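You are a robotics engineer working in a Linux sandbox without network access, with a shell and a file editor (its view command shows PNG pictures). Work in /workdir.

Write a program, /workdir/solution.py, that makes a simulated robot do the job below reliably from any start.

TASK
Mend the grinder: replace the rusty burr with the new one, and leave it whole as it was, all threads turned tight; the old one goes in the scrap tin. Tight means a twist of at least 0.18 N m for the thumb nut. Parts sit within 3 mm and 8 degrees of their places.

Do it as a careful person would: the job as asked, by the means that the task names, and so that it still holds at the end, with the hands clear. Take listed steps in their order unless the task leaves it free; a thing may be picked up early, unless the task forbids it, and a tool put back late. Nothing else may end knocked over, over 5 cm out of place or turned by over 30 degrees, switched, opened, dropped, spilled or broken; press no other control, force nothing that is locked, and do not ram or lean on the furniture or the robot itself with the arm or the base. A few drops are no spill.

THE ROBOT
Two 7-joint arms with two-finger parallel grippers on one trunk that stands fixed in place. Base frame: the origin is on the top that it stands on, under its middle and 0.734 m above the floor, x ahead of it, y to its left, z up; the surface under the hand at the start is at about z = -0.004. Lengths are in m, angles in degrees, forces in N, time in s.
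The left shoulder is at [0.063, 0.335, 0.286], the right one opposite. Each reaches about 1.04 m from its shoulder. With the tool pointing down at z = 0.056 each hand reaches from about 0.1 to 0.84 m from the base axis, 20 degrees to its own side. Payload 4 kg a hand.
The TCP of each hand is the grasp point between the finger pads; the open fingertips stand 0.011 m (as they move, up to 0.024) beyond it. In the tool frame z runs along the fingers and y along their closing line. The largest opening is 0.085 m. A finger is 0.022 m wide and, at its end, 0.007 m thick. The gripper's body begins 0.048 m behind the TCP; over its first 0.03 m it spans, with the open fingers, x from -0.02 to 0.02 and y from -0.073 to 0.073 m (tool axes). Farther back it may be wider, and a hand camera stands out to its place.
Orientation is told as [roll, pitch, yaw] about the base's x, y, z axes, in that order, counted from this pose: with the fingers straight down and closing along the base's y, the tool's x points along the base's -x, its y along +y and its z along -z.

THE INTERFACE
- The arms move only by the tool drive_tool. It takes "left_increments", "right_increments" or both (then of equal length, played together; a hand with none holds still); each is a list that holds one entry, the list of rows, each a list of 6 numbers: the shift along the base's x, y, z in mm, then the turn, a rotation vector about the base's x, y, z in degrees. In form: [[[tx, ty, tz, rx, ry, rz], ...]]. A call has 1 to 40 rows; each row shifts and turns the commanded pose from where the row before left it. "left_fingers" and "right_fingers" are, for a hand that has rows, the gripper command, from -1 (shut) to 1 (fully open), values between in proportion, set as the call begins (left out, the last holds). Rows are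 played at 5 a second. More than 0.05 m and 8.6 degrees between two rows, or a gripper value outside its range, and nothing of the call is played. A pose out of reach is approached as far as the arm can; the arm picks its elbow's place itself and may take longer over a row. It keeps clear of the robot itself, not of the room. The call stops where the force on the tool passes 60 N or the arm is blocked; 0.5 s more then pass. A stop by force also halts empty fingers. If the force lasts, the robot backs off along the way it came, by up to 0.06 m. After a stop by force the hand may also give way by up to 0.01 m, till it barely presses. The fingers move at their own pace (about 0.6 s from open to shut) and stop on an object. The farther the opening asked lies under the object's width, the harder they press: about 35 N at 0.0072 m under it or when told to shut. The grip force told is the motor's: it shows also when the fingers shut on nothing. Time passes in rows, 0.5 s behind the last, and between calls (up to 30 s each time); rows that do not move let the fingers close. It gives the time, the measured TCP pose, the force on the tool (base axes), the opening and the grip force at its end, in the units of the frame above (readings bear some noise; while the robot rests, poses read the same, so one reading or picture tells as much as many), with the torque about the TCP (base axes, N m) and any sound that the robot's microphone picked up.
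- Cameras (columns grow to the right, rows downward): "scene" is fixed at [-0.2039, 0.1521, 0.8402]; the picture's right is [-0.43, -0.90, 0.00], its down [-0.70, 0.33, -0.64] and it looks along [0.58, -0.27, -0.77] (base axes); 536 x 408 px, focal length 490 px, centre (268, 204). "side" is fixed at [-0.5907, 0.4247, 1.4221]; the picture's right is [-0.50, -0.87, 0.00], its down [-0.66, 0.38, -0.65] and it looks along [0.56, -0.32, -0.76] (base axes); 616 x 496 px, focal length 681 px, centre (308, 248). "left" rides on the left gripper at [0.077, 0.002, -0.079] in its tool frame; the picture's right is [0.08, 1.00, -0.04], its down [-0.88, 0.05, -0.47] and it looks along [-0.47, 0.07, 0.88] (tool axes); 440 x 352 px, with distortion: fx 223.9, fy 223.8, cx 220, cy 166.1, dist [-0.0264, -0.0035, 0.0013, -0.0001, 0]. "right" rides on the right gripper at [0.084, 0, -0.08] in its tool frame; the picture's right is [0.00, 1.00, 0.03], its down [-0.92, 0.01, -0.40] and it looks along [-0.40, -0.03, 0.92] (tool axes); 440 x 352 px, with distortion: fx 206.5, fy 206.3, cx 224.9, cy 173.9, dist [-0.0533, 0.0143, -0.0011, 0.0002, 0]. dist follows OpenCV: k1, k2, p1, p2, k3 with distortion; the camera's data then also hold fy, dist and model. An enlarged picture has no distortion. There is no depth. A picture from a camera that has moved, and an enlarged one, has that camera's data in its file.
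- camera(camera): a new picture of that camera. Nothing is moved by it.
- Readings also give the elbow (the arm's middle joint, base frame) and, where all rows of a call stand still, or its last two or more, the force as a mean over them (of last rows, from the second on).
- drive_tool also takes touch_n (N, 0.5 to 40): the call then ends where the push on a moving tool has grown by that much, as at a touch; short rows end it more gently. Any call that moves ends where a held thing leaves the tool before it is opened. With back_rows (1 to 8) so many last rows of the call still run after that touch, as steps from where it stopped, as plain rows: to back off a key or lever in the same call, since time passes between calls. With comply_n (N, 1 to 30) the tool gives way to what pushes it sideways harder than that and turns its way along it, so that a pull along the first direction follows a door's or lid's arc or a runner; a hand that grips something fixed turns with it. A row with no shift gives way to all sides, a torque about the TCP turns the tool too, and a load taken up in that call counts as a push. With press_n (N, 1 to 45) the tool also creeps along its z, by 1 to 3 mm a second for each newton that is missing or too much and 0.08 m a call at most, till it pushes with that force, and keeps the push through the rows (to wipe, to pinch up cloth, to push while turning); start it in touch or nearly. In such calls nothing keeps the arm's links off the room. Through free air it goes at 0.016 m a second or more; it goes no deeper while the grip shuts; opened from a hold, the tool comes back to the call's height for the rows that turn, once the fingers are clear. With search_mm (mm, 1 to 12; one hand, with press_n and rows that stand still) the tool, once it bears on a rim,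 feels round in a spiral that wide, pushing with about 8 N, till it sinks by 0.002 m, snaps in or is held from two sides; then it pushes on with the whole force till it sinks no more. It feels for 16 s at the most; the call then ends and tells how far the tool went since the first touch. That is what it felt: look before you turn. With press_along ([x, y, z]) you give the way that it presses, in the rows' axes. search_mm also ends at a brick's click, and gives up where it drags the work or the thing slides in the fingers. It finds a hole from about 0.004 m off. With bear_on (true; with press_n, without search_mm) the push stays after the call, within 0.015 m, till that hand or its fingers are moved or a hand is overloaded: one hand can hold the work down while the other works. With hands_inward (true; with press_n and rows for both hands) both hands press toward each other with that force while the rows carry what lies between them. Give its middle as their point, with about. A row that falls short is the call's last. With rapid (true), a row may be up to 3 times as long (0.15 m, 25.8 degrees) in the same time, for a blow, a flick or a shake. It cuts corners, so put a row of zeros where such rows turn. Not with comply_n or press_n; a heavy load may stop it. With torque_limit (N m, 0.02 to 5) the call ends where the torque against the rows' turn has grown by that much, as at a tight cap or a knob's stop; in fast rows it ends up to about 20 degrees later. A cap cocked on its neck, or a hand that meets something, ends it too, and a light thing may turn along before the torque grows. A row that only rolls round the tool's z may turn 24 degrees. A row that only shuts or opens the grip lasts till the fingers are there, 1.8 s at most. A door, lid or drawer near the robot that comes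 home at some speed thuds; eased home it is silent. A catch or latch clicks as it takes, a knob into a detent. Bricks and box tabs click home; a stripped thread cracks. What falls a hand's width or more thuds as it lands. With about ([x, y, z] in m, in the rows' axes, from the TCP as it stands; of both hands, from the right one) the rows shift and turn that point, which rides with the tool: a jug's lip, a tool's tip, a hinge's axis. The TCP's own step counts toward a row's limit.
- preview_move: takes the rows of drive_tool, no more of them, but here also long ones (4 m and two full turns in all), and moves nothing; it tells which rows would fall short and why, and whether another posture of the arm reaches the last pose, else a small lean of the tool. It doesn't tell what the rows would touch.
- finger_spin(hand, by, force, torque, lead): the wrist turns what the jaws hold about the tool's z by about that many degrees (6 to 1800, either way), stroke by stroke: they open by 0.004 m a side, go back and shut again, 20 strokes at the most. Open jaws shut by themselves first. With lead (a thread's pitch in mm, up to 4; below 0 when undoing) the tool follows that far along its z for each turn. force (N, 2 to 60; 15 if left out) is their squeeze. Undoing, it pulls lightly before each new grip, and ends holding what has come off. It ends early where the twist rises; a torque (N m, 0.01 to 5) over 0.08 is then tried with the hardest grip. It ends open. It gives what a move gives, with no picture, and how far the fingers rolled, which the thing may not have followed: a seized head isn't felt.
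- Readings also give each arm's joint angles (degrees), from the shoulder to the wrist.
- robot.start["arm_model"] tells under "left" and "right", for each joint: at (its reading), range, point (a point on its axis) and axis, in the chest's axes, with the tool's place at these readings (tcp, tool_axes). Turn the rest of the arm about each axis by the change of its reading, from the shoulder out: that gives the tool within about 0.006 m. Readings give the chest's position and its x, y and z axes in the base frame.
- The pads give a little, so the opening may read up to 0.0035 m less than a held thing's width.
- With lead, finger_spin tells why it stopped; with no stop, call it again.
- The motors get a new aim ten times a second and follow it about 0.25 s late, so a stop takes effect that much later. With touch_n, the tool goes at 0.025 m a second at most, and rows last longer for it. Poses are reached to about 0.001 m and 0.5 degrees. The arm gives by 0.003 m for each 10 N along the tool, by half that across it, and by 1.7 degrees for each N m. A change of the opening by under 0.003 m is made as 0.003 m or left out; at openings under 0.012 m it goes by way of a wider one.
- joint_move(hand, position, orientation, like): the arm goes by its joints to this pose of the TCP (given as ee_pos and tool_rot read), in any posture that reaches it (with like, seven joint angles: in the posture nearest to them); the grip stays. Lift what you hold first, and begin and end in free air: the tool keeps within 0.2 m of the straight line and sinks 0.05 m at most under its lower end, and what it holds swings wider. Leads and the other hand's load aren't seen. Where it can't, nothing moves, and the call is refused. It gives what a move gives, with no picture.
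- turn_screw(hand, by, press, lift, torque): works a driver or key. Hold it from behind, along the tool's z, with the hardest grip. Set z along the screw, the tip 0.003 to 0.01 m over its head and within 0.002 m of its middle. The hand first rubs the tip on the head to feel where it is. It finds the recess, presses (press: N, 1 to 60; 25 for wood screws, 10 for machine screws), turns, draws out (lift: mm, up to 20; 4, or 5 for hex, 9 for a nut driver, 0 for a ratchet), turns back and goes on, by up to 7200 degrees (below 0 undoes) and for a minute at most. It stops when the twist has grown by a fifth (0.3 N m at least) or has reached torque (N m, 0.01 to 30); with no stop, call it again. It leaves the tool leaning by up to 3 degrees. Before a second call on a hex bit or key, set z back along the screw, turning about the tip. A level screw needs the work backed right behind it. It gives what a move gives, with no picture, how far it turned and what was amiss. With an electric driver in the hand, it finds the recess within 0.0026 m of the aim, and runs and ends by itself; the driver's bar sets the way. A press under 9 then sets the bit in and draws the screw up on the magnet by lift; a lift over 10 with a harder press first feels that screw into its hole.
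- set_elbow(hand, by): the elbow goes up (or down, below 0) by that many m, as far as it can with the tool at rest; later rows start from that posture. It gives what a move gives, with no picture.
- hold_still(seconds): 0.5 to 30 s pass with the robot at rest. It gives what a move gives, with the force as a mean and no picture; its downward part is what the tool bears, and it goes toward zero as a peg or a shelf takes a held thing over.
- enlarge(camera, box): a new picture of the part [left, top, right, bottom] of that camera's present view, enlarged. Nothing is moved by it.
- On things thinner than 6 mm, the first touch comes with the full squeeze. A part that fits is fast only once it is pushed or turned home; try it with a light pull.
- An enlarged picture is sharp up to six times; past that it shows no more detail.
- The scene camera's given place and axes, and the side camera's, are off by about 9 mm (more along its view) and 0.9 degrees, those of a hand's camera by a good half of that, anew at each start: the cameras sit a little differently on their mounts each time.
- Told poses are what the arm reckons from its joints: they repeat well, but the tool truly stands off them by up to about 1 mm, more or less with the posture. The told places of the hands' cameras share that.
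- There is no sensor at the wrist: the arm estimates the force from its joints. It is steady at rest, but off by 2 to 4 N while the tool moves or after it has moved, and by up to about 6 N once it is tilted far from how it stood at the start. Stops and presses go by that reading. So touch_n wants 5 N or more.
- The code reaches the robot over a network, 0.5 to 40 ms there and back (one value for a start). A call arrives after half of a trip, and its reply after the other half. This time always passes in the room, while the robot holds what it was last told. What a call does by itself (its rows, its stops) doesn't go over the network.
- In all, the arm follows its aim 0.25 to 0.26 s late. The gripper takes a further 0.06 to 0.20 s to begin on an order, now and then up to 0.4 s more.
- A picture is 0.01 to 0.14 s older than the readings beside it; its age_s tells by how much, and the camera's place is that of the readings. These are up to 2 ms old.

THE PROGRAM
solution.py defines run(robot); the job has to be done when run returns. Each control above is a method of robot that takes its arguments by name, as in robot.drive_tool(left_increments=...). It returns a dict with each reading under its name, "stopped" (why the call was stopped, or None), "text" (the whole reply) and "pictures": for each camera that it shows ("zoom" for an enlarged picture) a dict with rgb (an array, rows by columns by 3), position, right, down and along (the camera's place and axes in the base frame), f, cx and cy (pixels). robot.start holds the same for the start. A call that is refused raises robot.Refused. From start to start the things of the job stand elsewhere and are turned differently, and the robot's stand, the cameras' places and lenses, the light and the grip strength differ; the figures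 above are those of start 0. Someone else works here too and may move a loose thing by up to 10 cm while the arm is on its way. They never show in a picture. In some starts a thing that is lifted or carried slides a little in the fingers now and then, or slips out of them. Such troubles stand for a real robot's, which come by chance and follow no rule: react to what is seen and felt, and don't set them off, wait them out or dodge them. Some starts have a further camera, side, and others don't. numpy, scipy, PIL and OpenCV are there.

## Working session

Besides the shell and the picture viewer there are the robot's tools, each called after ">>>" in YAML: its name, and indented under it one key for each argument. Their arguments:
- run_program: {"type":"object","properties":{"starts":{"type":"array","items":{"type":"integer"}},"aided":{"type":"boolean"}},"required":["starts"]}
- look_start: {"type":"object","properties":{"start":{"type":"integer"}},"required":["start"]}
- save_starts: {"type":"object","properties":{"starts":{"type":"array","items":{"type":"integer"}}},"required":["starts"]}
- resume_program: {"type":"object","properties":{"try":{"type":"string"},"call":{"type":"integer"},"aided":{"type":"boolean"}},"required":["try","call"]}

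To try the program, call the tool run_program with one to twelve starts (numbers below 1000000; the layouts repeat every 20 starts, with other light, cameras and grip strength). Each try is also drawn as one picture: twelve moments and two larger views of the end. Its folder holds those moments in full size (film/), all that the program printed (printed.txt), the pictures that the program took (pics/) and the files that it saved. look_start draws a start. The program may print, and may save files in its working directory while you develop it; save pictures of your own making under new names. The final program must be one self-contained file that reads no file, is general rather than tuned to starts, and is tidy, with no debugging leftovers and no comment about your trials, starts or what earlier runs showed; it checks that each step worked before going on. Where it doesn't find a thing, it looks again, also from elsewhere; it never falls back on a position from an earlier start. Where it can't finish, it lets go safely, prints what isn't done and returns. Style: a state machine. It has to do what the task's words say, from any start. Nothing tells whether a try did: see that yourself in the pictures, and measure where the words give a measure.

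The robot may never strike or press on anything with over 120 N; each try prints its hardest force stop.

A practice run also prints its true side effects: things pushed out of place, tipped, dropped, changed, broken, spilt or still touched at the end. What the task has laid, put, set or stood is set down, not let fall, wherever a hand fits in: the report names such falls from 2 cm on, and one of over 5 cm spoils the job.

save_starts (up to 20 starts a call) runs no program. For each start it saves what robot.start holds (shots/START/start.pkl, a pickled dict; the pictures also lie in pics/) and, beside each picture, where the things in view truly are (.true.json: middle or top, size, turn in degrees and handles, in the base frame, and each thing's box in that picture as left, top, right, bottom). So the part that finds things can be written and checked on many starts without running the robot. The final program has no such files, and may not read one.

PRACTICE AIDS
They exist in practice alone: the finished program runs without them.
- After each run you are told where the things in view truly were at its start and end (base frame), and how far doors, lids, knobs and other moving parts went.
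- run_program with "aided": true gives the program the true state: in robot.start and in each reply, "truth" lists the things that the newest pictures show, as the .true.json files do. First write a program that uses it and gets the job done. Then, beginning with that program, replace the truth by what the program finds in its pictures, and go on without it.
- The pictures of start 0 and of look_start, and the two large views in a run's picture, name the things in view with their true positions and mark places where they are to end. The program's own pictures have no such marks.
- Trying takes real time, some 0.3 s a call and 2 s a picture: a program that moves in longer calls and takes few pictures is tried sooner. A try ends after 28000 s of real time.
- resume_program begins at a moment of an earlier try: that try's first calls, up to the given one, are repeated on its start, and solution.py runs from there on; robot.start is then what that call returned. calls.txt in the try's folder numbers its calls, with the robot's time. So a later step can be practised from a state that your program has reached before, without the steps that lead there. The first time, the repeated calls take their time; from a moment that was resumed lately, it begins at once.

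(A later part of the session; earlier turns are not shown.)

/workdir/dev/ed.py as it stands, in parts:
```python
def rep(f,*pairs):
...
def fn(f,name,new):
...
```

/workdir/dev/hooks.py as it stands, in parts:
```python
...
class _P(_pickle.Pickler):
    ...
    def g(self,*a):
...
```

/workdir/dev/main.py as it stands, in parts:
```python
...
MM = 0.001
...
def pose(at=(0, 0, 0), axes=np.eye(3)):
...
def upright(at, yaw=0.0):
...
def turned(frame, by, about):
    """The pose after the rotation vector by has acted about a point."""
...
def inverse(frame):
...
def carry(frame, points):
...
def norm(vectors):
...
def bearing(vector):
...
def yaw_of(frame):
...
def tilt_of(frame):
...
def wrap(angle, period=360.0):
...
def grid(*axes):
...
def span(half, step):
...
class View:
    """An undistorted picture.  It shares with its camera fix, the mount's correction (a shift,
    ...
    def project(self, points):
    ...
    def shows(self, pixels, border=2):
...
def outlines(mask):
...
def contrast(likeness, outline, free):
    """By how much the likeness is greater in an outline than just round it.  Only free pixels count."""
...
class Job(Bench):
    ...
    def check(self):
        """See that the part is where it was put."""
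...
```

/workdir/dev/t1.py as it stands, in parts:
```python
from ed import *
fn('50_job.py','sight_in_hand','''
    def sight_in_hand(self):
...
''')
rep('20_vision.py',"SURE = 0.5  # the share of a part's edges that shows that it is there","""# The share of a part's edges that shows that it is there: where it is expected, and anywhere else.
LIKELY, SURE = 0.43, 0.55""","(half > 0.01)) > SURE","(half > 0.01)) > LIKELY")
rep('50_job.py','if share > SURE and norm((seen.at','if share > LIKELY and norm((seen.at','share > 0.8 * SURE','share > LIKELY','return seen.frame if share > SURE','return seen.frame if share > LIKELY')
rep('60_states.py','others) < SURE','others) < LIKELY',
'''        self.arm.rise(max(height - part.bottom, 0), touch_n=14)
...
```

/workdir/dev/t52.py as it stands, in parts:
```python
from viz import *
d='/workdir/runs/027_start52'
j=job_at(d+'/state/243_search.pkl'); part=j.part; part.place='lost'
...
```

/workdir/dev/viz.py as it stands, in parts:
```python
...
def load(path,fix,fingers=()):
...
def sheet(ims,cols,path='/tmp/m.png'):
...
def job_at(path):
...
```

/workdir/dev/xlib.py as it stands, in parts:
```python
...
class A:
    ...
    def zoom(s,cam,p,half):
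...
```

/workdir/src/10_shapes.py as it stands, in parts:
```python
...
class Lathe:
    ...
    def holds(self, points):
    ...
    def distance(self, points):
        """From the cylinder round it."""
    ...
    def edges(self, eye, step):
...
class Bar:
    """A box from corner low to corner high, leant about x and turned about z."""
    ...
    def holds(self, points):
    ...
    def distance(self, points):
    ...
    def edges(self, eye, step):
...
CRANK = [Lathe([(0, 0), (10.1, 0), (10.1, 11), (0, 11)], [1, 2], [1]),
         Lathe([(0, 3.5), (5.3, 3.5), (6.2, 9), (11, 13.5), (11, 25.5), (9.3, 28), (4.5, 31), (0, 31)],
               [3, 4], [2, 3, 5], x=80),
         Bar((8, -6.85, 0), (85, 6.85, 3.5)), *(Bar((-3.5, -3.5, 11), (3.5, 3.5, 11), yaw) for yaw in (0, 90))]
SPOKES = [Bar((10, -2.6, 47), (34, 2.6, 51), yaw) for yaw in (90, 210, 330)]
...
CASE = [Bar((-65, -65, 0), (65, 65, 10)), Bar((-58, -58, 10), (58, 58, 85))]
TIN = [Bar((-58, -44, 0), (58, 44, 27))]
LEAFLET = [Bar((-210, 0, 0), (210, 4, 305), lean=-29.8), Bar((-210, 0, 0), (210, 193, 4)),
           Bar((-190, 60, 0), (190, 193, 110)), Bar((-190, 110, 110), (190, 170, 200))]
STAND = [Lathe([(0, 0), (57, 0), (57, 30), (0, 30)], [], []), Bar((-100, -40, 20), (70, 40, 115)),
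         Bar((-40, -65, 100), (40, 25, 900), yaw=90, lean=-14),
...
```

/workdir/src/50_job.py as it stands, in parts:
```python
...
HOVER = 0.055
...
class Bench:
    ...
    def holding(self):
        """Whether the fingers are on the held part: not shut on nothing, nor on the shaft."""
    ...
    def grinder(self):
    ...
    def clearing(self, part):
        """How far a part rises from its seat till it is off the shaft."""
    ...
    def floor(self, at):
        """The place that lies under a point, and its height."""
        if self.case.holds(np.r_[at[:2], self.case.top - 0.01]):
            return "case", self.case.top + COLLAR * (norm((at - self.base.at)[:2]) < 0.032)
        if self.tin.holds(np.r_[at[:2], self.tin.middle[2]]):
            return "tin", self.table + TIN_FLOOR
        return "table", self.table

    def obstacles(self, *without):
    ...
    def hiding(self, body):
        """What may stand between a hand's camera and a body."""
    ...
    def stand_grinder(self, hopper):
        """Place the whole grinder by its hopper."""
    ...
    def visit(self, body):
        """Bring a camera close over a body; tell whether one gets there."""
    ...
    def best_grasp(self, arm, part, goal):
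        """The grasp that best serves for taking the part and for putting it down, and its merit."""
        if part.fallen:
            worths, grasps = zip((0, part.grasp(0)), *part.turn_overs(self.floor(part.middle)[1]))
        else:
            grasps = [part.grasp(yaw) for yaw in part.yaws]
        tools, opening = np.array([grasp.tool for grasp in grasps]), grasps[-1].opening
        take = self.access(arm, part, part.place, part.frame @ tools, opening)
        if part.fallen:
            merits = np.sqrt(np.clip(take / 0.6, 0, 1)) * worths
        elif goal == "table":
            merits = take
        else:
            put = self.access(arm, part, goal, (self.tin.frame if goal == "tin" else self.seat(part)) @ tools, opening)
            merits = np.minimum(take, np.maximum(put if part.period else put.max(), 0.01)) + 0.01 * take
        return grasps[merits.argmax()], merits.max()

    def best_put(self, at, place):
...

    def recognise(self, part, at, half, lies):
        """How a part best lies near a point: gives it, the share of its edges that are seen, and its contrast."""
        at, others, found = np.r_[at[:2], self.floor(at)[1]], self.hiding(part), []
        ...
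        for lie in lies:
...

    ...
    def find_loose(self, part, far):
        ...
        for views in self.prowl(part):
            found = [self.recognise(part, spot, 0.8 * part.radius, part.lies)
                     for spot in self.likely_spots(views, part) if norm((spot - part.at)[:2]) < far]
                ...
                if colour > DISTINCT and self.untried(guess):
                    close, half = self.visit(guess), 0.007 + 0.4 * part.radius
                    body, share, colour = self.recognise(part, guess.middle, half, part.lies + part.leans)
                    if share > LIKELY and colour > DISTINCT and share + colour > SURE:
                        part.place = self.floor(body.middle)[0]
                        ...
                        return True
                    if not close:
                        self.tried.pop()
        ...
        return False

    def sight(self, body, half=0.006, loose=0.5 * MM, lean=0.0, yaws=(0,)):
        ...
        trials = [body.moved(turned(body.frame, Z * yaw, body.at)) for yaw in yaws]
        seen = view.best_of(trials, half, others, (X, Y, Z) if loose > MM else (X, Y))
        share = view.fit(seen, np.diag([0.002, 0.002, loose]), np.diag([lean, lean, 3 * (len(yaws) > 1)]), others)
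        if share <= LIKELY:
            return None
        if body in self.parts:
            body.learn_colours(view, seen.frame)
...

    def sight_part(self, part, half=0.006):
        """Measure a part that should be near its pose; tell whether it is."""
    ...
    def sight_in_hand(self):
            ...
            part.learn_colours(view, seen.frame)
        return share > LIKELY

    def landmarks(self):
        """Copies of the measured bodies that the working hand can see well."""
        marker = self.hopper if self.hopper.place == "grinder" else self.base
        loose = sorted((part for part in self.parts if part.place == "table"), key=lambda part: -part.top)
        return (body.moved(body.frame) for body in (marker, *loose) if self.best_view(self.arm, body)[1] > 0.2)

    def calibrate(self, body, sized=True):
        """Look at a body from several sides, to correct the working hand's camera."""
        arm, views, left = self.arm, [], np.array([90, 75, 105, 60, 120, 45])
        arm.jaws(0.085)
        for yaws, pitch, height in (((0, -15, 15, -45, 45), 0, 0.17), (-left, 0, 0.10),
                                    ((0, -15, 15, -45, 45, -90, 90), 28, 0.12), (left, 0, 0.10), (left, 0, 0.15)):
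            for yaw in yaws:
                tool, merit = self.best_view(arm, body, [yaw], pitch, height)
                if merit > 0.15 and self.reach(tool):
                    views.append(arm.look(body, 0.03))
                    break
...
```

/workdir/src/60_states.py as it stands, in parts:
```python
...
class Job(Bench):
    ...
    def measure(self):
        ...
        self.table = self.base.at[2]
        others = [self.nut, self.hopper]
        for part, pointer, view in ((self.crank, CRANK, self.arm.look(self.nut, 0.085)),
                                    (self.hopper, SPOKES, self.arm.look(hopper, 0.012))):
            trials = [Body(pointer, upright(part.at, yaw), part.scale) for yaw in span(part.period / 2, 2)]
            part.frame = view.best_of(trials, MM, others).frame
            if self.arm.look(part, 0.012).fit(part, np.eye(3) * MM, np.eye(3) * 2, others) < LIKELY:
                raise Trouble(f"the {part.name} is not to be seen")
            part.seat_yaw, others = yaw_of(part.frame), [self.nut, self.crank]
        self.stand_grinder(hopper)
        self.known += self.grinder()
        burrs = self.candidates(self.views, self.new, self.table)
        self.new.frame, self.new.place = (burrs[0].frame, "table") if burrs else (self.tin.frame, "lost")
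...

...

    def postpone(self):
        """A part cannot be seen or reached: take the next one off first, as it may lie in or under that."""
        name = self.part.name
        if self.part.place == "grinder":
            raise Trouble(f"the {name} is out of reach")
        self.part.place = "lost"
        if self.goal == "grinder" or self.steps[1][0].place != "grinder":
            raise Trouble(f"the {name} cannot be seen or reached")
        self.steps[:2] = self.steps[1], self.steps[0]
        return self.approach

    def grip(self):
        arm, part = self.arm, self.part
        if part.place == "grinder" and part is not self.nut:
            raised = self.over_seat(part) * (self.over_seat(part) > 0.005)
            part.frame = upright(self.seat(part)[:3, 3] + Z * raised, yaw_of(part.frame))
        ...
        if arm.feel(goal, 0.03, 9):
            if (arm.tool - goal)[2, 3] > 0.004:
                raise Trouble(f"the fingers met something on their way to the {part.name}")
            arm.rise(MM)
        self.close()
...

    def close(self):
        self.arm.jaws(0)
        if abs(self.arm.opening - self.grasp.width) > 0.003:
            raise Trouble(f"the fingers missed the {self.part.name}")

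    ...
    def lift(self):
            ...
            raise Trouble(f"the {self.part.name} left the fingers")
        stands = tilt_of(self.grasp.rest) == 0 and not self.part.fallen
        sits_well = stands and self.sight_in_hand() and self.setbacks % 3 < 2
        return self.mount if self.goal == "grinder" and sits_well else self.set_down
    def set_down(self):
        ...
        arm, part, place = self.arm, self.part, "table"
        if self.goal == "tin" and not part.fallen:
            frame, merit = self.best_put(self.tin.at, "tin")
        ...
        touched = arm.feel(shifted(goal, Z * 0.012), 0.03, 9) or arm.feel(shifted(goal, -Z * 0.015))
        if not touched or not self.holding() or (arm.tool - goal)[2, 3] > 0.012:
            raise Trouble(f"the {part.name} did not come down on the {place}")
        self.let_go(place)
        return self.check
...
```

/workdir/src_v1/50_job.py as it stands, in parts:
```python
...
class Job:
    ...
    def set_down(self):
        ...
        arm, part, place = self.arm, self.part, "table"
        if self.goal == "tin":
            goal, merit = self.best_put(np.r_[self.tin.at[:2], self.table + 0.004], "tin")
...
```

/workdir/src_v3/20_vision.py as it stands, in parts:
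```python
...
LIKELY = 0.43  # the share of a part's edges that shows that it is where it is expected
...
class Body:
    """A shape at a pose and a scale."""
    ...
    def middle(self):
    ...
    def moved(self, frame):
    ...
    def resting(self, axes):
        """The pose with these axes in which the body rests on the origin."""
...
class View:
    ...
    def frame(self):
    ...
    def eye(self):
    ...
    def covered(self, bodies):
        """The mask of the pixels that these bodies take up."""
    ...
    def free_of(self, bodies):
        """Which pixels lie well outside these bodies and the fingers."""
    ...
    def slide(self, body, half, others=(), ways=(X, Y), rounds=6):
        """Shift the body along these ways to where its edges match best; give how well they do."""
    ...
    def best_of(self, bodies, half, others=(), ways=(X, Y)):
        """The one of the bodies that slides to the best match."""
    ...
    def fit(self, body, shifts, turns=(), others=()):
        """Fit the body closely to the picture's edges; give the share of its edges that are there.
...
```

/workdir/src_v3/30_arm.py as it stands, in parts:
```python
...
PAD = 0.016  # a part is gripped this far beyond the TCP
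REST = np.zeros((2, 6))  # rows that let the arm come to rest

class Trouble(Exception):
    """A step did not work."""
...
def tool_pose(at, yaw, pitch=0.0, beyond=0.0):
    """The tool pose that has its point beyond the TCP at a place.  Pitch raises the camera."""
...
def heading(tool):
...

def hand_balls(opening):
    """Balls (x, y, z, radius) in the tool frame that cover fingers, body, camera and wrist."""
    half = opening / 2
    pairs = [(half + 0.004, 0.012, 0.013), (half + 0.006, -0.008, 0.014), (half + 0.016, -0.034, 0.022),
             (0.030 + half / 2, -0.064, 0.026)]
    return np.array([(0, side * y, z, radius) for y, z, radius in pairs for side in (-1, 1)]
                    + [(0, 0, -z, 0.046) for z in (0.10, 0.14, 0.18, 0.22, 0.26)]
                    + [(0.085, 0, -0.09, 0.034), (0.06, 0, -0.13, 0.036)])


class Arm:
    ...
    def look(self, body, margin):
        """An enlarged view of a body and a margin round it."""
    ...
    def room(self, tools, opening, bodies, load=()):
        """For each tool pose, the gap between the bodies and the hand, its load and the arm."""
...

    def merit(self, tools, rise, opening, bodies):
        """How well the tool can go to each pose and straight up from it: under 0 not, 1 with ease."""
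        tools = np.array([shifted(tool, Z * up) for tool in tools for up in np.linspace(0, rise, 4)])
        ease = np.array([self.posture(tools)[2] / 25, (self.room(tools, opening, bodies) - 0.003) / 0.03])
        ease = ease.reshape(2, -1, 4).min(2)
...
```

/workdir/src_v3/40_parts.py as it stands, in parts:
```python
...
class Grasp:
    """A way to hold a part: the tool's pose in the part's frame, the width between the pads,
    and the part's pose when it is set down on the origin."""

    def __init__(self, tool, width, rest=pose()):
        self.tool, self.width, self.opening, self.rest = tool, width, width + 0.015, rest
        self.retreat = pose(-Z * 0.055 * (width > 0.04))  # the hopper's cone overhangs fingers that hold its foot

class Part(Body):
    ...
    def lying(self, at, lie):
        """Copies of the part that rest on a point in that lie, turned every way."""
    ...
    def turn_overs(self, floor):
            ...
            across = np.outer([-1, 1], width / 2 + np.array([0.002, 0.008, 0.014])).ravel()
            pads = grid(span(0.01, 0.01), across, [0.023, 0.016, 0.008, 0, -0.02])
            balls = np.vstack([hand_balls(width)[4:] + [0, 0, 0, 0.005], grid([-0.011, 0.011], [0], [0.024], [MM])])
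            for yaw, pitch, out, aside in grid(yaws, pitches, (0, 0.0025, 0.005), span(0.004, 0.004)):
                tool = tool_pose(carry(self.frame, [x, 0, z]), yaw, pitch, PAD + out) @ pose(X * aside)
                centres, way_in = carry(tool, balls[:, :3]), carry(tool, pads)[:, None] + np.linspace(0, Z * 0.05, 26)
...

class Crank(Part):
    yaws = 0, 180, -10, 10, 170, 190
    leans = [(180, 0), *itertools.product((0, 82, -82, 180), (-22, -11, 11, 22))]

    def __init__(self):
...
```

```bash
cd /workdir/dev && python - <<'E'
from ed import rep, fn
rep('20_vision.py','''        return share


def calibrate''','''        return share

    def tip_about(self, body, others):
        """The body, tipped and turned step by step for as long as clearly more of its edges are then seen."""
        share = self.fit(body, np.eye(3) * MM, (), others)
        while True:
            twists, found = np.array([9 * X, 9 * Y, 20 * body.frame[:3, 2]]), []
            for twist in (0 * Z, *twists, *-twists):
                trial = body.moved(turned(body.frame, twist, body.middle))
                self.slide(trial, 0.005, others, (X, Y, 0.6 * Z))
                found.append((self.fit(trial, np.eye(3) * 0.002, np.eye(3) * 4, others), trial))
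            better, trial = max(found, key=lambda entry: entry[0])
            if better < share + 0.07:
                return body, share
            body, share = trial, better


def calibrate''')
rep('10_shapes.py','TIN = [Bar((-58, -44, 0), (58, 44, 27))]','''TIN = [Bar((-58, -44, 0), (58, 44, 1)), *(Bar((-58, 40, 0), (58, 44, 27), yaw) for yaw in (0, 180)),
       *(Bar((54, -44, 0), (58, 44, 27), yaw) for yaw in (0, 180))]''')
fn('30_arm.py','hand_balls','''
def hand_balls(opening):
    """Balls (x, y, z, radius) in the tool frame that cover pads, fingers, body, wrist and camera."""
    half = opening / 2
    pads = [(x, half + y, z, radius) for x in (-0.005, 0.005)
            for y, z, radius in ((0.0035, 0.017, 0.0075), (0.005, 0.004, 0.009), (0.007, -0.011, 0.011))]
    finger = np.array([*pads, (0, half + 0.016, -0.034, 0.022), (0, 0.030 + half / 2, -0.064, 0.026)])
    return np.vstack([finger, finger * [1, -1, 1, 1], grid([0], [0], span(0.08, 0.04) - 0.18, [0.046]),
                      (0.085, 0, -0.09, 0.034), (0.06, 0, -0.13, 0.036)])
''')
rep('30_arm.py','''    def merit(self, tools, rise, opening, bodies):
        """How well the tool can go to each pose and straight up from it: under 0 not, 1 with ease."""''',
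'''    def merit(self, tools, rise, opening, bodies, gap=GAP):
        """How well the tool can go to each pose and straight up from it: under 0 not, 1 with ease."""''',
'(self.room(tools, opening, bodies) - 0.003) / 0.03','(self.room(tools, opening, bodies) - gap) / 0.03',
'REST = np','GAP = 0.003  # the least room that a hand wants\nREST = np')
rep('40_parts.py','''    and the part's pose when it is set down on the origin."""

    def __init__(self, tool, width, rest=pose()):
        self.tool, self.width, self.opening, self.rest = tool, width, width + 0.015, rest
''','''    and the part's pose when it is set down on the origin.  In a rough one it may turn as the fingers shut."""

    def __init__(self, tool, width, rest=pose(), rough=False):
        self.tool, self.width, self.opening, self.rest, self.rough = tool, width, width + 0.015, rest, rough
''',
'''            pads = grid(span(0.01, 0.01), across, [0.023, 0.016, 0.008, 0, -0.02])
            balls = np.vstack([hand_balls(width)[4:] + [0, 0, 0, 0.005], grid([-0.011, 0.011], [0], [0.024], [MM])])
            for yaw, pitch, out, aside in grid(yaws, pitches, (0, 0.0025, 0.005), span(0.004, 0.004)):
''','''            pads = grid(span(0.012, 0.012), across, [0.023, 0.016, 0.008, 0, -0.02])
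            balls = hand_balls(width) + [0, 0, 0, 0.005]
            balls = np.vstack([balls[balls[:, 2] < -0.02], grid([-0.011, 0.011], [0], [0.024], [MM])])
            for yaw, pitch, out, aside in grid(yaws, pitches, (0, 0.0025, 0.005), span(0.007, 0.0035)):
''',
'''                        break


class Crank''','''                        break

    def pinches(self, floor):
        """Rough grasps from all sides, each with its worth, which serve to move the part as it lies."""
        cells = self.middle + grid(*[span(self.radius, 0.002)] * 3)
        cells, axis, rest = cells[self.holds(cells)], self.frame[:3, 2], self.resting(self.frame[:3, :3])
        for at in (self.middle, *carry(self.frame, [(x, 0, z) for x, z, _ in self.waists * self.scale])):
            for yaw, pitch in grid(range(0, 360, 15), (0, -25, 25, 50)):
                tool = tool_pose(np.r_[at[:2], max(at[2], floor + 0.014)], bearing(axis) + yaw, pitch, PAD)
                x, y, z = carry(inverse(tool), cells).T
                between = y[abs(x) < 0.013]
                if np.any((abs(x) < 0.01) & (z < 0.021)) and np.ptp(between) < 0.068:
                    skew = abs(wrap(yaw, 90)) * (norm(axis[:2]) if self.period < 360 else 1)
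                    tool = inverse(self.frame) @ tool @ pose(Y * (between.min() + between.max()) / 2)
                    yield 1 - skew / 90 - abs(pitch) / 250, Grasp(tool, np.ptp(between), rest, rough=True)


class Crank''')
rep('50_job.py','''        if self.tin.holds(np.r_[at[:2], self.tin.middle[2]]):''','''        if self.tin.distance(np.r_[at[:2], self.tin.at[2]]) < 1e-6:''')
fn('50_job.py','access','''
    def access(self, arm, part, place, tools, opening, gap=GAP):
        """The merit of each tool pose for taking a part from a place or for putting it there."""
        rise = max(self.clearing(part) + 0.015, HOVER) if place == "grinder" else HOVER
        near = {"grinder": self.grinder(), "case": [self.case]}.get(place, [])
        return arm.merit(tools, rise, opening, self.obstacles(part, *near), gap)
''')
rep('50_job.py','''        return grasps[merits.argmax()], merits.max()
''','''        if merits.max() <= 0 and part.place != "grinder":
            return self.best_pinch(arm, part)
        return grasps[merits.argmax()], merits.max()

    def best_pinch(self, arm, part):
        """The best rough grasp of a part that lies too near something, and its small merit.  The fingers
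        feel their way down, so that a close fit is worth a try."""
        found = [(None, 0)]
        for worth, grasp in part.pinches(self.floor(part.middle)[1]):
            merit = self.access(arm, part, part.place, [part.frame @ grasp.tool], grasp.opening, -0.012)[0]
            found.append((grasp, 0.01 * worth * min(merit, 0.6)))
        return max(found, key=lambda entry: entry[1])
''',
'''        tools, opening = np.array([grasp.tool for grasp in grasps]), grasps[-1].opening
        take = self.access(arm, part, part.place, part.frame @ tools, opening)
''','''        tools, opening = np.array([grasp.tool for grasp in grasps]), grasps[0].opening
        take = np.concatenate([self.access(arm, part, part.place, [part.frame @ grasp.tool for grasp in some], wide)
                               for wide, some in itertools.groupby(grasps, lambda grasp: grasp.opening)])
''')
fn('50_job.py','recognise','''
    def recognise(self, part, at, closely):
        """How a part best lies near a point: gives it, the share of its edges that are seen, and its contrast.
        Of two lies that match alike, the one that accounts for more edges wins."""
        half = 0.007 + 0.4 * part.radius if closely else 0.8 * part.radius
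        at, others, found = np.r_[at[:2], self.floor(at)[1]], self.hiding(part), []
        view = self.arm.look(Body([Bar((0, 0, 0), (0, 0, part.radius / MM))], pose(at)), part.radius + half)
        likeness, free = self.likeness(view, part), view.free_of(self.obstacles(self.tin, self.case, self.base))
        for lie in part.lies + part.leans * closely:
            body = view.best_of(part.lying(at, lie), half, others)
            share = view.fit(body, np.diag([0.002, 0.002, MM]), np.diag([1.5, 1.5, 4]), others)
            odds = 0.08 * (lie in part.lies) + 0.25 * np.log(len(body.edges(view.eye)[0]) + 1)
            found.append((share + contrast(likeness, view.covered([body]), free) + odds, body, share))
        _, body, share = max(found, key=lambda entry: entry[0])
        if closely:
            body, share = view.tip_about(body, others)
        return body, share, contrast(likeness, view.covered([body]), free) * (not self.case.holds(body.middle))
''')
rep('50_job.py','self.recognise(part, spot, 0.8 * part.radius, part.lies)','self.recognise(part, spot, closely=False)',
'''                    close, half = self.visit(guess), 0.007 + 0.4 * part.radius
                    body, share, colour = self.recognise(part, guess.middle, half, part.lies + part.leans)
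''','''                    visited = self.visit(guess)
                    body, share, colour = self.recognise(part, guess.middle, closely=True)
''','if not close:','if not visited:',
'''(X, Y, Z) if loose > MM else (X, Y))
''','''(X, Y, Z) if loose > MM else (X, Y))
        if body is self.hopper and not body.fallen:
            spokes = [Body(SPOKES, turned(seen.frame, Z * yaw, seen.at), body.scale) for yaw in span(60, 3)]
            seen.frame = upright(seen.at, yaw_of(view.best_of(spokes, MM, others).frame))
''')
rep('60_states.py','''        others = [self.nut, self.hopper]
        for part, pointer, view in ((self.crank, CRANK, self.arm.look(self.nut, 0.085)),
                                    (self.hopper, SPOKES, self.arm.look(hopper, 0.012))):
            trials = [Body(pointer, upright(part.at, yaw), part.scale) for yaw in span(part.period / 2, 2)]
            part.frame = view.best_of(trials, MM, others).frame
            if self.arm.look(part, 0.012).fit(part, np.eye(3) * MM, np.eye(3) * 2, others) < LIKELY:
                raise Trouble(f"the {part.name} is not to be seen")
            part.seat_yaw, others = yaw_of(part.frame), [self.nut, self.crank]
        self.stand_grinder(hopper)
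        self.known += self.grinder()
''','''        cranks = [self.crank.moved(upright(self.crank.at, yaw)) for yaw in span(180, 2)]
        self.crank.frame = self.arm.look(self.nut, 0.085).best_of(cranks, MM, [self.nut, self.hopper]).frame
        self.known += self.grinder()
        for part in (self.crank, self.hopper):
            if not self.sight_part(part, 0.002):
                raise Trouble(f"the {part.name} is not to be seen")
            part.seat_yaw = yaw_of(part.frame)
        self.stand_grinder(hopper)
''',
'''            if (arm.tool - goal)[2, 3] > 0.004:
''','''            if (arm.tool - goal)[2, 3] > 0.004:
                arm.snags += [goal] * (part.place != "grinder")
''',
'''        if abs(self.arm.opening - self.grasp.width) > 0.003:''','''        if self.arm.opening < 0.002 or abs(self.arm.opening - self.grasp.width) > 0.003 and not self.grasp.rough:''',
'''        stands = tilt_of(self.grasp.rest) == 0 and not self.part.fallen
        sits_well = stands and self''','''        stands = not self.part.fallen and not self.grasp.rough
        sits_well = stands and self''',
'''        if self.goal == "tin" and not part.fallen:''','''        if self.goal == "tin":''',
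'''        if not touched or not self.holding() or (arm.tool - goal)[2, 3] > 0.012:
            raise Trouble(f"the {part.name} did not come down on the {place}")
''','''        if not touched or not self.holding():
            raise Trouble(f"the {part.name} did not come down on the {place}")
        if (arm.tool - goal)[2, 3] > 0.012 + 0.02 * self.grasp.rough + 0.004 * self.setbacks:
            self.known += [part.moved(frame)] * (place == "table")
            raise Trouble(f"something is in the {part.name}'s way")
''')
E
cd /workdir; python dev/build.py; cd dev; cat > why2.py <<'E'
from viz import *
import time
for a in sys.argv[1:]:
    run,n,st=a.split(':'); j=job_at('/workdir/runs/%s/state/%03d_%s.pkl'%(run,int(n),st)); p=j.part
    print(run,p.name,p.place,p.middle,'tilt %.0f axis %.0f'%(tilt_of(p.frame),bearing(p.frame[:3,2])))
    for arm in (j.arm,j.idle):
        t0=time.time(); g,m=j.best_grasp(arm,p,j.goal)
        if g is None: print('  ',arm.side,None,'%.0fs'%(time.time()-t0)); continue
        T=p.frame@g.tool; print('  ',arm.side,'merit %.4f'%m,'rough',g.rough,carry(g.tool,Z*PAD)*1000,'yaw %.0f'%heading(T),'pitch %.0f'%np.degrees(np.arcsin(T[2,0])),'w %.3f'%g.width,'rest %.0f'%tilt_of(g.rest),'room %.0f'%(1000*arm.room(T[None],g.opening,[b for b in j.known if b is not p])[0]),'%.0fs'%(time.time()-t0))
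E
python why2.py 028_start53:416:postpone 028_start56:226:postpone 028_start57:341:postpone 028_start60:151:postpone 028_start63:189:postpone 028_start62:185:grip
```

```text
028_start53 thumb nut table [0.03 0.05 0.01] tilt 178 axis -20
   right None 3s
   left None 3s
028_start56 rusty burr table [ 0.26 -0.26  0.01] tilt 107 axis 89
   left merit 0.1987 rough False [-0.    4.54 41.72] yaw -91 pitch -21 w 0.017 rest 24 room 6 1s
   right merit 0.1968 rough False [-0.    4.54 41.72] yaw -91 pitch -21 w 0.017 rest 24 room 6 1s
028_start57 rusty burr table [ 0.3  -0.14  0.02] tilt 107 axis -86
   left merit 0.0060 rough True [-0.96  3.83 17.28] yaw 4 pitch -0 w 0.044 rest 107 room 6 2s
   right merit 0.0025 rough True [ 0.01  4.   17.23] yaw 4 pitch -0 w 0.044 rest 107 room 5 2s
028_start60 thumb nut table [0.01 0.06 0.01] tilt 179 axis -8
   right merit 0.0021 rough True [0.13 0.02 3.23] yaw -98 pitch -25 w 0.024 rest 179 room -6 3s
   left None 3s
028_start63 crank table [0.39 0.17 0.01] tilt 179 axis -106
   left merit 0.6102 rough False [-0.  0.  2.] yaw -105 pitch -0 w 0.020 rest 130 room 9 0s
   right merit 0.6420 rough False [-0.  0.  2.] yaw -105 pitch -0 w 0.020 rest 130 room 9 0s
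028_start62 crank table [ 0.42 -0.2   0.  ] tilt 76 axis -9
   left merit 0.2641 rough False [-0.22  4.95 11.54] yaw -189 pitch 7 w 0.021 rest 24 room 5 1s
   right merit 0.2110 rough False [-0.25  5.71  8.75] yaw -189 pitch 0 w 0.021 rest 24 room 5 1s
```

```bash
cd /workdir/dev && cat > stand.py <<'E'
from viz import *
import main
ims=[];seen=[]
for d in ('/workdir/runs/028_start53','/workdir/runs/028_start60','/workdir/runs/027_start52'):
    fx=job_at(sorted(glob.glob(d+'/state/*check.pkl'))[0]).arm.fix
    for f in sorted(glob.glob(d+'/pics/*zoom.json')):
        p=json.load(open(f)); p['rgb']=np.zeros((352,440,3)); v=View(p,np.zeros(6)); c=np.array([0,0,.04])
        if v.f<500 and v.shows(v.project(c),70) and norm(v.eye-c)<.5 and all(norm(v.eye-e)>.12 for e in seen) and len(ims)<6:
            seen.append(v.eye); v=load(f[:-5],np.zeros(6))
            im=np.ascontiguousarray(v.rgb[:,:,::-1])
            for s,col in zip(eval(sys.argv[1]),((0,255,0),(0,0,255),(255,0,0),(0,255,255))):
                for o in outlines(v.covered([Body([s],pose())])): cv2.drawContours(im,[o],-1,col,1)
            cv2.putText(im,str(v.eye),(3,14),0,.5,(255,255,0),1); ims.append(im)
sheet(ims,3)
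E
python stand.py 'STAND[:3]'
```

```text
(no output)
```

View /tmp/m.png

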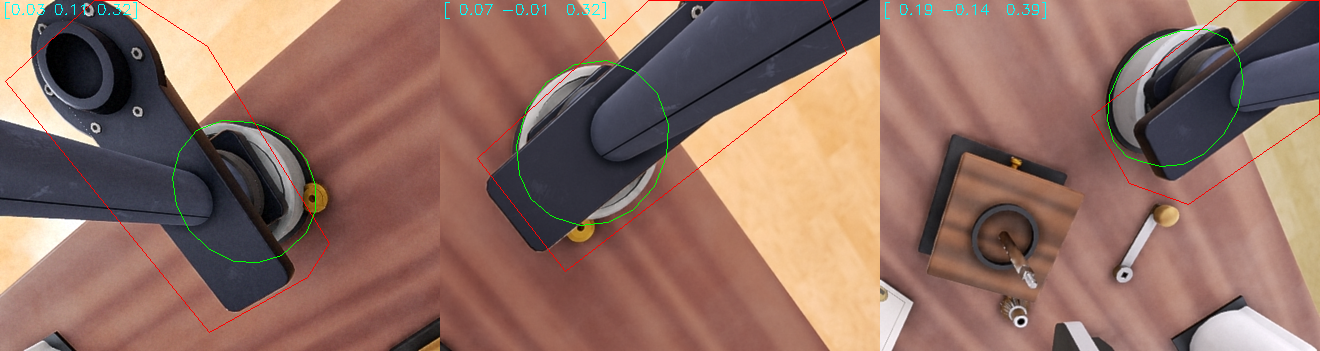

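```bash
cd /workdir/dev && python - <<'E'
from ed import rep, fn
rep('10_shapes.py','(0, 0), (57, 0), (57, 30), (0, 30)], [], []), Bar((-100, -40, 20), (70, 40, 115))','(0, 0), (51, 0), (51, 30), (0, 30)], [], []), Bar((-100, -34, 20), (72, 29, 115))')
fn('60_states.py','postpone','''
    def postpone(self):
        """A part cannot be seen or reached: take the next one off first, as it may lie in or under that."""
        part, covers = self.part, (self.crank, self.hopper)
        if part.place == "grinder":
            raise Trouble(f"the {part.name} is out of reach")
        part.place = "lost"
        if len(self.steps) == 1 and norm((part.at - self.base.at)[:2]) < 0.06:
            self.steps[:0] = [(other, "table") for other in (part, *covers)] + [(c, "grinder") for c in covers[::-1]]
        if self.goal == "grinder" or self.steps[1][0].place != "grinder":
            self.setbacks += 1
            raise Trouble(f"the {part.name} cannot be seen or reached")
        self.steps[:2] = self.steps[1], self.steps[0]
        return self.approach
''')
E
cd /workdir; python dev/build.py hooks.py; cd dev; python why2.py 028_start53:416:postpone 028_start60:151:postpone; cd ..; python dev/flow.py 028_start55; bash dev/lg.sh 028_start55 806 822 170
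```

```text
028_start53 thumb nut table [0.03 0.05 0.01] tilt 178 axis -20
   right merit 0.0020 rough True [0.13 0.02 4.81] yaw -125 pitch -25 w 0.023 rest 178 room -6 3s
   left merit 0.0001 rough True [0.18 0.02 4.81] yaw 25 pitch 50 w 0.023 rest 178 room -11 3s
028_start60 thumb nut table [0.01 0.06 0.01] tilt 179 axis -8
   right merit 0.1252 rough False [ 0.85 -5.37  3.06] yaw -98 pitch -28 w 0.024 rest 90 room 5 2s
   left None 3s
028_start55 1480s 
  THUMB NUT set_141 !145:set_<TEST DROP> sear148 post260 
  CRANK set_289 
  THUMB NUT sear296 post396 
  HOPPER set_408 !412:set_<TEST DROP> sear415 set_440 
  THUMB NUT sear451 
  RUSTY BURR set_497 
  NEW BURR moun534 
  HOPPER moun561 !565:moun<TEST DROP> sear568 set_583 set_607 moun632 
  CRANK !664:appr<the hand did not follow> moun687 
  THUMB NUT moun724 tigh825 
   fini842
806 1416 fit sight thumb nut 0.90 [227.7 -21.3 167.] yaw 0.0 tilt 0.0 ERR [-1.3 0.7 0.] yaw 144 tilt(true) 0 nutyaw -144.0
807 1417  r 3 [227.3 -21.2 192.4] [-0.1 0.0 -18.3] F [-0.1 0.3 -1.4] Mz 0.01 w 38.8 0.1 
808 1418  r 1 {f: -0.53} [227.2 -21.4 192.5] [-0.1 0.0 -18.3] F [-0.2 -0.1 -1.4] Mz 0.0 w 24.4 19.4 
809 1421  r 9 [227.1 -22.3 190.9] [0.3 -0.2 142.3] F [-1.4 -2.5 -1.6] Mz 0.29 w 23.7 17.7 
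810 1422  r 1 {f: -0.09} [227.8 -21.5 191.9] [0.2 -0.2 141.8] F [0.0 -0.2 -2.5] Mz 0.07 w 38.8 0.1 
811 1425  r 9 [228. -21.3 191.8] [0.4 0.0 -18.6] F [0.1 -0.5 -0.9] Mz 0.14 w 38.8 0.0 
812 1425 fit sight thumb nut 0.83 [227.1 -22.3 166.8] yaw 0.0 tilt 0.0 ERR [-0.9 0.7 0.8] yaw -40 tilt(true) 0 nutyaw 40.0
813 1426  r 3 [226.8 -22.3 193.7] [0.2 -0.1 -18.7] F [0.0 0.3 -1.5] Mz 0.06 w 38.8 0.1 
814 1427  r 1 {f: -0.53} [226.8 -22.2 193.6] [0.3 -0.1 -18.2] F [-1.8 2.1 -1.9] Mz 0.03 w 24.4 19.4 
815 1430  r 9 [225.1 -23.6 191.] [0.3 -0.1 141.6] F [-1.0 -4.5 -1.8] Mz 0.12 w 23.7 17.4 
816 1431  r 1 {f: -0.09} [227.1 -22.6 193.2] [-0.2 -0.1 141.6] F [0.1 -1.0 -1.8] Mz -0.05 w 38.8 0.1 
817 1434  r 9 [227.7 -22.3 192.4] [0.3 0.2 -18.1] F [-0.2 -0.3 -1.8] Mz 0.01 w 38.8 0.0 
818 1434 fit sight thumb nut 0.89 [225.1 -23.3 166.3] yaw 0.0 tilt 0.0 ERR [-0.9 0.7 0.3] yaw -37 tilt(true) 0 nutyaw 37.0
819 1436  r 3 [225.4 -23.7 192.5] [0.1 0.0 -18.2] F [1.4 0.8 -2.1] Mz 0.04 w 38.8 0.0 
820 1437  r 1 {f: -0.53} [225.4 -23.8 192.5] [0.1 0.0 -18.2] F [1.5 0.5 -1.9] Mz 0.05 w 24.4 20.0 
821 1440  r 9 [223.7 -23.2 191.] [0.1 -0.3 141.7] F [-1.9 -1.3 -1.8] Mz 0.2 w 23.7 18.1 
822 1441  r 1 {f: -0.09} [225.9 -23.5 191.8] [0.1 0.2 141.6] F [0.4 0.3 -2.8] Mz 0.06 w 38.8 0.0 
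```

>>> run_program:
  starts: [64,66,67,68,69,70,71,72,76,77]
  aided: true

```text
start 64: the program ran to its end; ended at 1237 s after 820 calls; force stops 0; side effects: none; picture: runs/029_start64/film.png
truly, at the start (base frame, m): grinder base middle [0.44, -0.045, 0.081], turned 62.0 degrees; burr middle [0.438, -0.226, 0.009], turned 78.0 degrees; brass hopper middle [0.44, -0.045, 0.111], turned 62.0 degrees; grinder crank middle [0.458, -0.01, 0.165], turned 62.0 degrees; thumb nut middle [0.44, -0.045, 0.17], turned 62.0 degrees; rusty burr middle [0.44, -0.045, 0.091], turned 62.0 degrees; scrap top [0.482, 0.235, -0.006], turned 92.0 degrees; grinder leaflet middle [0.188, 0.024, 0.123], turned 79.0 degrees
truly, at the end (base frame, m): grinder base middle [0.44, -0.045, 0.081], turned 62.0 degrees; burr middle [0.438, -0.226, 0.009], turned 78.0 degrees; brass hopper middle [0.361, -0.164, 0.029], turned -165.0 degrees; grinder crank middle [0.394, 0.088, 0.005], turned -134.0 degrees; thumb nut middle [0.35, -0.182, 0.04], turned -77.0 degrees; rusty burr middle [0.482, 0.234, 0.013], turned -148.0 degrees; scrap top [0.482, 0.235, -0.006], turned 92.0 degrees; grinder leaflet middle [0.188, 0.024, 0.123], turned 79.0 degrees
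Not done: thumb nut to the table; new burr to the grinder; hopper to the grinder; crank to the grinder; thumb nut to the grinder

start 66: the program ran to its end; ended at 1330 s after 605 calls; force stops 0; side effects: none; picture: runs/029_start66/film.png
truly, at the start (base frame, m): grinder base middle [0.211, -0.025, 0.087], turned 63.0 degrees; burr middle [0.114, -0.172, 0.013], turned 104.0 degrees; brass hopper middle [0.211, -0.025, 0.118], turned 63.0 degrees; grinder crank middle [0.23, 0.011, 0.173], turned 63.0 degrees; thumb nut middle [0.211, -0.025, 0.178], turned 63.0 degrees; rusty burr middle [0.211, -0.025, 0.097], turned 63.0 degrees; scrap top [0.022, 0.195, -0.002], turned 63.0 degrees
truly, at the end (base frame, m): grinder base middle [0.211, -0.026, 0.087], turned 63.0 degrees; burr middle [0.211, -0.026, 0.097], turned 104.0 degrees; brass hopper middle [-0.014, 0.098, 0.033], turned -111.0 degrees; grinder crank middle [0.265, 0.094, 0.009], turned 80.0 degrees; thumb nut middle [0.171, 0.154, 0.003], turned 39.0 degrees; rusty burr middle [0.022, 0.196, 0.017], turned 69.0 degrees; scrap top [0.023, 0.196, -0.002], turned 63.0 degrees; scrap tin middle [0.023, 0.196, 0.006], turned 63.0 degrees; grinder leaflet middle [-0.199, 0.037, 0.126], turned 85.0 degrees
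Not done: hopper to the grinder; crank to the grinder; thumb nut to the grinder

start 67: the program ran to its end; ended at 1208 s after 638 calls; force stops 0; side effects: ml scrap was pushed out of place; ml nut was dropped, not set down; ml crank was dropped, not set down; ml burr was dropped, not set down; picture: runs/029_start67/film.png
truly, at the start (base frame, m): grinder base middle [0.488, 0.008, 0.088], turned 118.0 degrees; burr middle [0.482, -0.125, 0.011], turned 87.0 degrees; brass hopper middle [0.488, 0.008, 0.119], turned 118.0 degrees; grinder crank middle [0.468, 0.045, 0.176], turned 118.0 degrees; thumb nut middle [0.488, 0.008, 0.182], turned 118.0 degrees; rusty burr middle [0.488, 0.008, 0.098], turned 118.0 degrees; scrap top [0.38, 0.268, -0.005], turned 89.0 degrees; grinder leaflet middle [0.196, -0.003, 0.124], turned 100.0 degrees; scrap tin middle [0.38, 0.268, 0.004], turned 89.0 degrees
truly, at the end (base frame, m): grinder base middle [0.488, 0.008, 0.088], turned 118.0 degrees; burr middle [0.488, 0.008, 0.098], turned -118.0 degrees; brass hopper middle [0.488, 0.008, 0.119], turned 117.0 degrees; grinder crank middle [0.468, 0.045, 0.174], turned 118.0 degrees; thumb nut middle [0.381, 0.157, 0.0], turned -75.0 degrees; rusty burr middle [0.321, 0.075, 0.015], turned -54.0 degrees; scrap top [0.33, 0.074, -0.005], turned -69.0 degrees; scrap tin middle [0.33, 0.074, 0.004], turned -69.0 degrees; grinder leaflet middle [0.194, -0.004, 0.124], turned 101.0 degrees
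Not done: thumb nut to the grinder

start 68: the program ran to its end; ended at 1506 s after 750 calls; force stops 0; side effects: none; picture: runs/029_start68/film.png
truly, at the start (base frame, m): grinder base middle [0.35, -0.223, 0.089], turned 31.0 degrees; burr middle [0.262, -0.068, 0.015], turned 5.0 degrees; brass hopper middle [0.35, -0.223, 0.119], turned 31.0 degrees; grinder crank middle [0.385, -0.202, 0.171], turned 31.0 degrees; thumb nut middle [0.35, -0.223, 0.179], turned 92.0 degrees; rusty burr middle [0.35, -0.223, 0.098], turned 31.0 degrees; scrap top [0.73, -0.093, 0.001], turned 19.0 degrees; grinder leaflet middle [0.415, 0.194, 0.129], turned 15.0 degrees
truly, at the end (base frame, m): grinder base middle [0.348, -0.222, 0.089], turned 30.0 degrees; burr middle [0.348, -0.222, 0.098], turned 149.0 degrees; brass hopper middle [0.348, -0.222, 0.119], turned 33.0 degrees; grinder crank middle [0.383, -0.204, 0.173], turned 28.0 degrees; thumb nut middle [0.348, -0.222, 0.178], turned -88.0 degrees; rusty burr middle [0.732, -0.093, 0.019], turned 49.0 degrees; scrap top [0.73, -0.093, 0.001], turned 19.0 degrees
The grinder is mended.

start 69: the program ran to its end; ended at 1356 s after 901 calls; force stops 0; side effects: none; picture: runs/029_start69/film.png
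truly, at the start (base frame, m): grinder base middle [0.483, 0.172, 0.092], turned 158.0 degrees; burr middle [0.669, 0.047, 0.014], turned 136.0 degrees; brass hopper middle [0.483, 0.172, 0.124], turned 158.0 degrees; grinder crank middle [0.444, 0.188, 0.179], turned 158.0 degrees; thumb nut middle [0.483, 0.172, 0.188], turned 5.0 degrees; rusty burr middle [0.483, 0.172, 0.102], turned 158.0 degrees; scrap top [0.216, 0.088, -0.001], turned -175.0 degrees; grinder leaflet middle [0.421, -0.209, 0.127], turned 167.0 degrees; scrap tin middle [0.216, 0.088, 0.008], turned -175.0 degrees
truly, at the end (base frame, m): grinder base middle [0.483, 0.172, 0.092], turned 158.0 degrees; burr middle [0.669, 0.047, 0.014], turned 136.0 degrees; brass hopper middle [0.523, -0.028, 0.036], turned -148.0 degrees; grinder crank middle [0.375, 0.04, 0.01], turned 135.0 degrees; thumb nut middle [0.537, -0.052, 0.057], turned 79.0 degrees; rusty burr middle [0.218, 0.088, 0.019], turned 173.0 degrees; scrap top [0.216, 0.088, -0.001], turned -175.0 degrees; grinder leaflet middle [0.421, -0.209, 0.127], turned 167.0 degrees; scrap tin middle [0.216, 0.088, 0.008], turned -175.0 degrees
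Not done: thumb nut to the table; new burr to the grinder; hopper to the grinder; crank to the grinder; thumb nut to the grinder

start 70: the program ran to its end; ended at 1077 s after 566 calls; force stops 0; side effects: none; picture: runs/029_start70/film.png
truly, at the start (base frame, m): grinder base middle [0.489, 0.054, 0.085], turned 153.0 degrees; burr middle [0.724, 0.053, 0.012], turned -157.0 degrees; brass hopper middle [0.489, 0.054, 0.115], turned 153.0 degrees; grinder crank middle [0.453, 0.073, 0.168], turned 153.0 degrees; thumb nut middle [0.489, 0.054, 0.176], turned -23.0 degrees; rusty burr middle [0.489, 0.054, 0.095], turned 153.0 degrees; scrap top [0.315, 0.108, -0.003], turned -177.0 degrees; scrap tin middle [0.315, 0.108, 0.005], turned -177.0 degrees; grinder leaflet middle [0.587, -0.21, 0.126], turned 159.0 degrees
truly, at the end (base frame, m): grinder base middle [0.489, 0.055, 0.085], turned 152.0 degrees; burr middle [0.489, 0.055, 0.095], turned 161.0 degrees; brass hopper middle [0.489, 0.054, 0.115], turned 151.0 degrees; grinder crank middle [0.455, 0.075, 0.17], turned 149.0 degrees; thumb nut middle [0.489, 0.055, 0.175], turned 77.0 degrees; rusty burr middle [0.309, 0.15, 0.016], turned -53.0 degrees; scrap top [0.309, 0.15, -0.003], turned -164.0 degrees
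The grinder is mended.

start 71: the program ran to its end; ended at 2593 s after 1015 calls; force stops 0; side effects: none; picture: runs/029_start71/film.png
truly, at the start (base frame, m): grinder base middle [0.235, -0.039, 0.094], turned -75.0 degrees; burr middle [0.179, 0.259, 0.017], turned -89.0 degrees; brass hopper middle [0.235, -0.039, 0.126], turned -75.0 degrees; grinder crank middle [0.246, -0.08, 0.18], turned -75.0 degrees; thumb nut middle [0.235, -0.039, 0.19], turned -87.0 degrees; rusty burr middle [0.235, -0.039, 0.104], turned -75.0 degrees; scrap top [0.165, -0.207, 0.001], turned -97.0 degrees; grinder leaflet middle [0.485, -0.001, 0.13], turned -109.0 degrees; scrap tin middle [0.165, -0.207, 0.01], turned -97.0 degrees
truly, at the end (base frame, m): grinder base middle [0.235, -0.039, 0.094], turned -75.0 degrees; burr middle [0.179, 0.259, 0.017], turned -89.0 degrees; brass hopper middle [0.055, -0.118, 0.039], turned 1.0 degrees; grinder crank middle [0.025, -0.127, 0.071], turned -77.0 degrees; thumb nut middle [0.201, 0.16, 0.007], turned 141.0 degrees; rusty burr middle [0.165, -0.207, 0.021], turned -120.0 degrees; scrap top [0.165, -0.207, 0.001], turned -96.0 degrees; scrap tin middle [0.165, -0.207, 0.01], turned -96.0 degrees
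Not done: crank to the table; new burr to the grinder; hopper to the grinder; crank to the grinder; thumb nut to the grinder

start 72: the program ran to its end; ended at 1323 s after 650 calls; force stops 0; side effects: none; picture: runs/029_start72/film.png
truly, at the start (base frame, m): grinder base middle [0.188, -0.133, 0.093], turned -104.0 degrees; burr middle [0.193, 0.151, 0.018], turned -75.0 degrees; brass hopper middle [0.188, -0.133, 0.123], turned -104.0 degrees; grinder crank middle [0.178, -0.173, 0.177], turned -104.0 degrees; thumb nut middle [0.188, -0.133, 0.185], turned 68.0 degrees; rusty burr middle [0.188, -0.133, 0.102], turned -104.0 degrees; scrap top [0.226, -0.319, 0.002], turned -86.0 degrees; grinder leaflet middle [0.489, -0.087, 0.131], turned -76.0 degrees; scrap tin middle [0.226, -0.319, 0.011], turned -86.0 degrees
truly, at the end (base frame, m): grinder base middle [0.188, -0.133, 0.093], turned -104.0 degrees; burr middle [0.193, 0.151, 0.018], turned -75.0 degrees; brass hopper middle [0.088, 0.186, 0.038], turned -143.0 degrees; grinder crank middle [-0.011, -0.143, 0.014], turned 165.0 degrees; thumb nut middle [0.268, 0.008, 0.007], turned 170.0 degrees; rusty burr middle [0.226, -0.32, 0.022], turned -134.0 degrees; scrap top [0.226, -0.319, 0.002], turned -86.0 degrees
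Not done: hopper to the table; new burr to the grinder; hopper to the grinder; crank to the grinder; thumb nut to the grinder

start 76: the program ran to its end; ended at 2723 s after 1044 calls; force stops 0; side effects: none; picture: runs/029_start76/film.png
truly, at the start (base frame, m): grinder base middle [0.169, -0.081, 0.086], turned -127.0 degrees; burr middle [0.201, 0.167, 0.013], turned -63.0 degrees; brass hopper middle [0.169, -0.081, 0.115], turned -127.0 degrees; grinder crank middle [0.145, -0.113, 0.169], turned -127.0 degrees; thumb nut middle [0.169, -0.081, 0.174], turned -127.0 degrees; rusty burr middle [0.169, -0.081, 0.095], turned -127.0 degrees; scrap top [0.186, -0.269, -0.002], turned -74.0 degrees; grinder leaflet middle [0.487, 0.024, 0.127], turned -106.0 degrees
truly, at the end (base frame, m): grinder base middle [0.169, -0.081, 0.086], turned -127.0 degrees; burr middle [0.169, -0.082, 0.095], turned -31.0 degrees; brass hopper middle [0.169, -0.082, 0.115], turned -128.0 degrees; grinder crank middle [0.285, 0.092, 0.003], turned -120.0 degrees; thumb nut middle [0.288, 0.058, 0.003], turned 32.0 degrees; rusty burr middle [0.185, -0.269, 0.017], turned -164.0 degrees; scrap top [0.186, -0.269, -0.002], turned -74.0 degrees; scrap tin middle [0.186, -0.269, 0.008], turned -74.0 degrees; grinder leaflet middle [0.498, 0.022, 0.127], turned -104.0 degrees
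Not done: crank to the grinder; thumb nut to the grinder

start 77: the program ran to its end; ended at 358 s after 167 calls; force stops 0; side effects: none; picture: runs/029_start77/film.png
truly, at the start (base frame, m): grinder base middle [0.21, -0.077, 0.093], turned -97.0 degrees; burr middle [0.207, 0.181, 0.016], turned -76.0 degrees; brass hopper middle [0.21, -0.077, 0.125], turned -97.0 degrees; grinder crank middle [0.205, -0.119, 0.18], turned -97.0 degrees; thumb nut middle [0.21, -0.077, 0.189], turned -22.0 degrees; rusty burr middle [0.21, -0.077, 0.104], turned -97.0 degrees; scrap top [0.205, -0.25, 0.001], turned -78.0 degrees; grinder leaflet middle [0.427, 0.031, 0.129], turned -99.0 degrees
truly, at the end (base frame, m): grinder base middle [0.21, -0.077, 0.093], turned -97.0 degrees; burr middle [0.207, 0.181, 0.016], turned -76.0 degrees; brass hopper middle [0.21, -0.077, 0.125], turned -97.0 degrees; grinder crank middle [0.205, -0.119, 0.18], turned -97.0 degrees; thumb nut middle [0.174, 0.32, 0.006], turned -153.0 degrees; rusty burr middle [0.21, -0.077, 0.104], turned -97.0 degrees; scrap top [0.205, -0.25, 0.001], turned -78.0 degrees; grinder leaflet middle [0.427, 0.031, 0.129], turned -99.0 degrees
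Not done: thumb nut to the table; crank to the table; hopper to the table; rusty burr to the tin; new burr to the grinder; hopper to the grinder; crank to the grinder; thumb nut to the grinder
```

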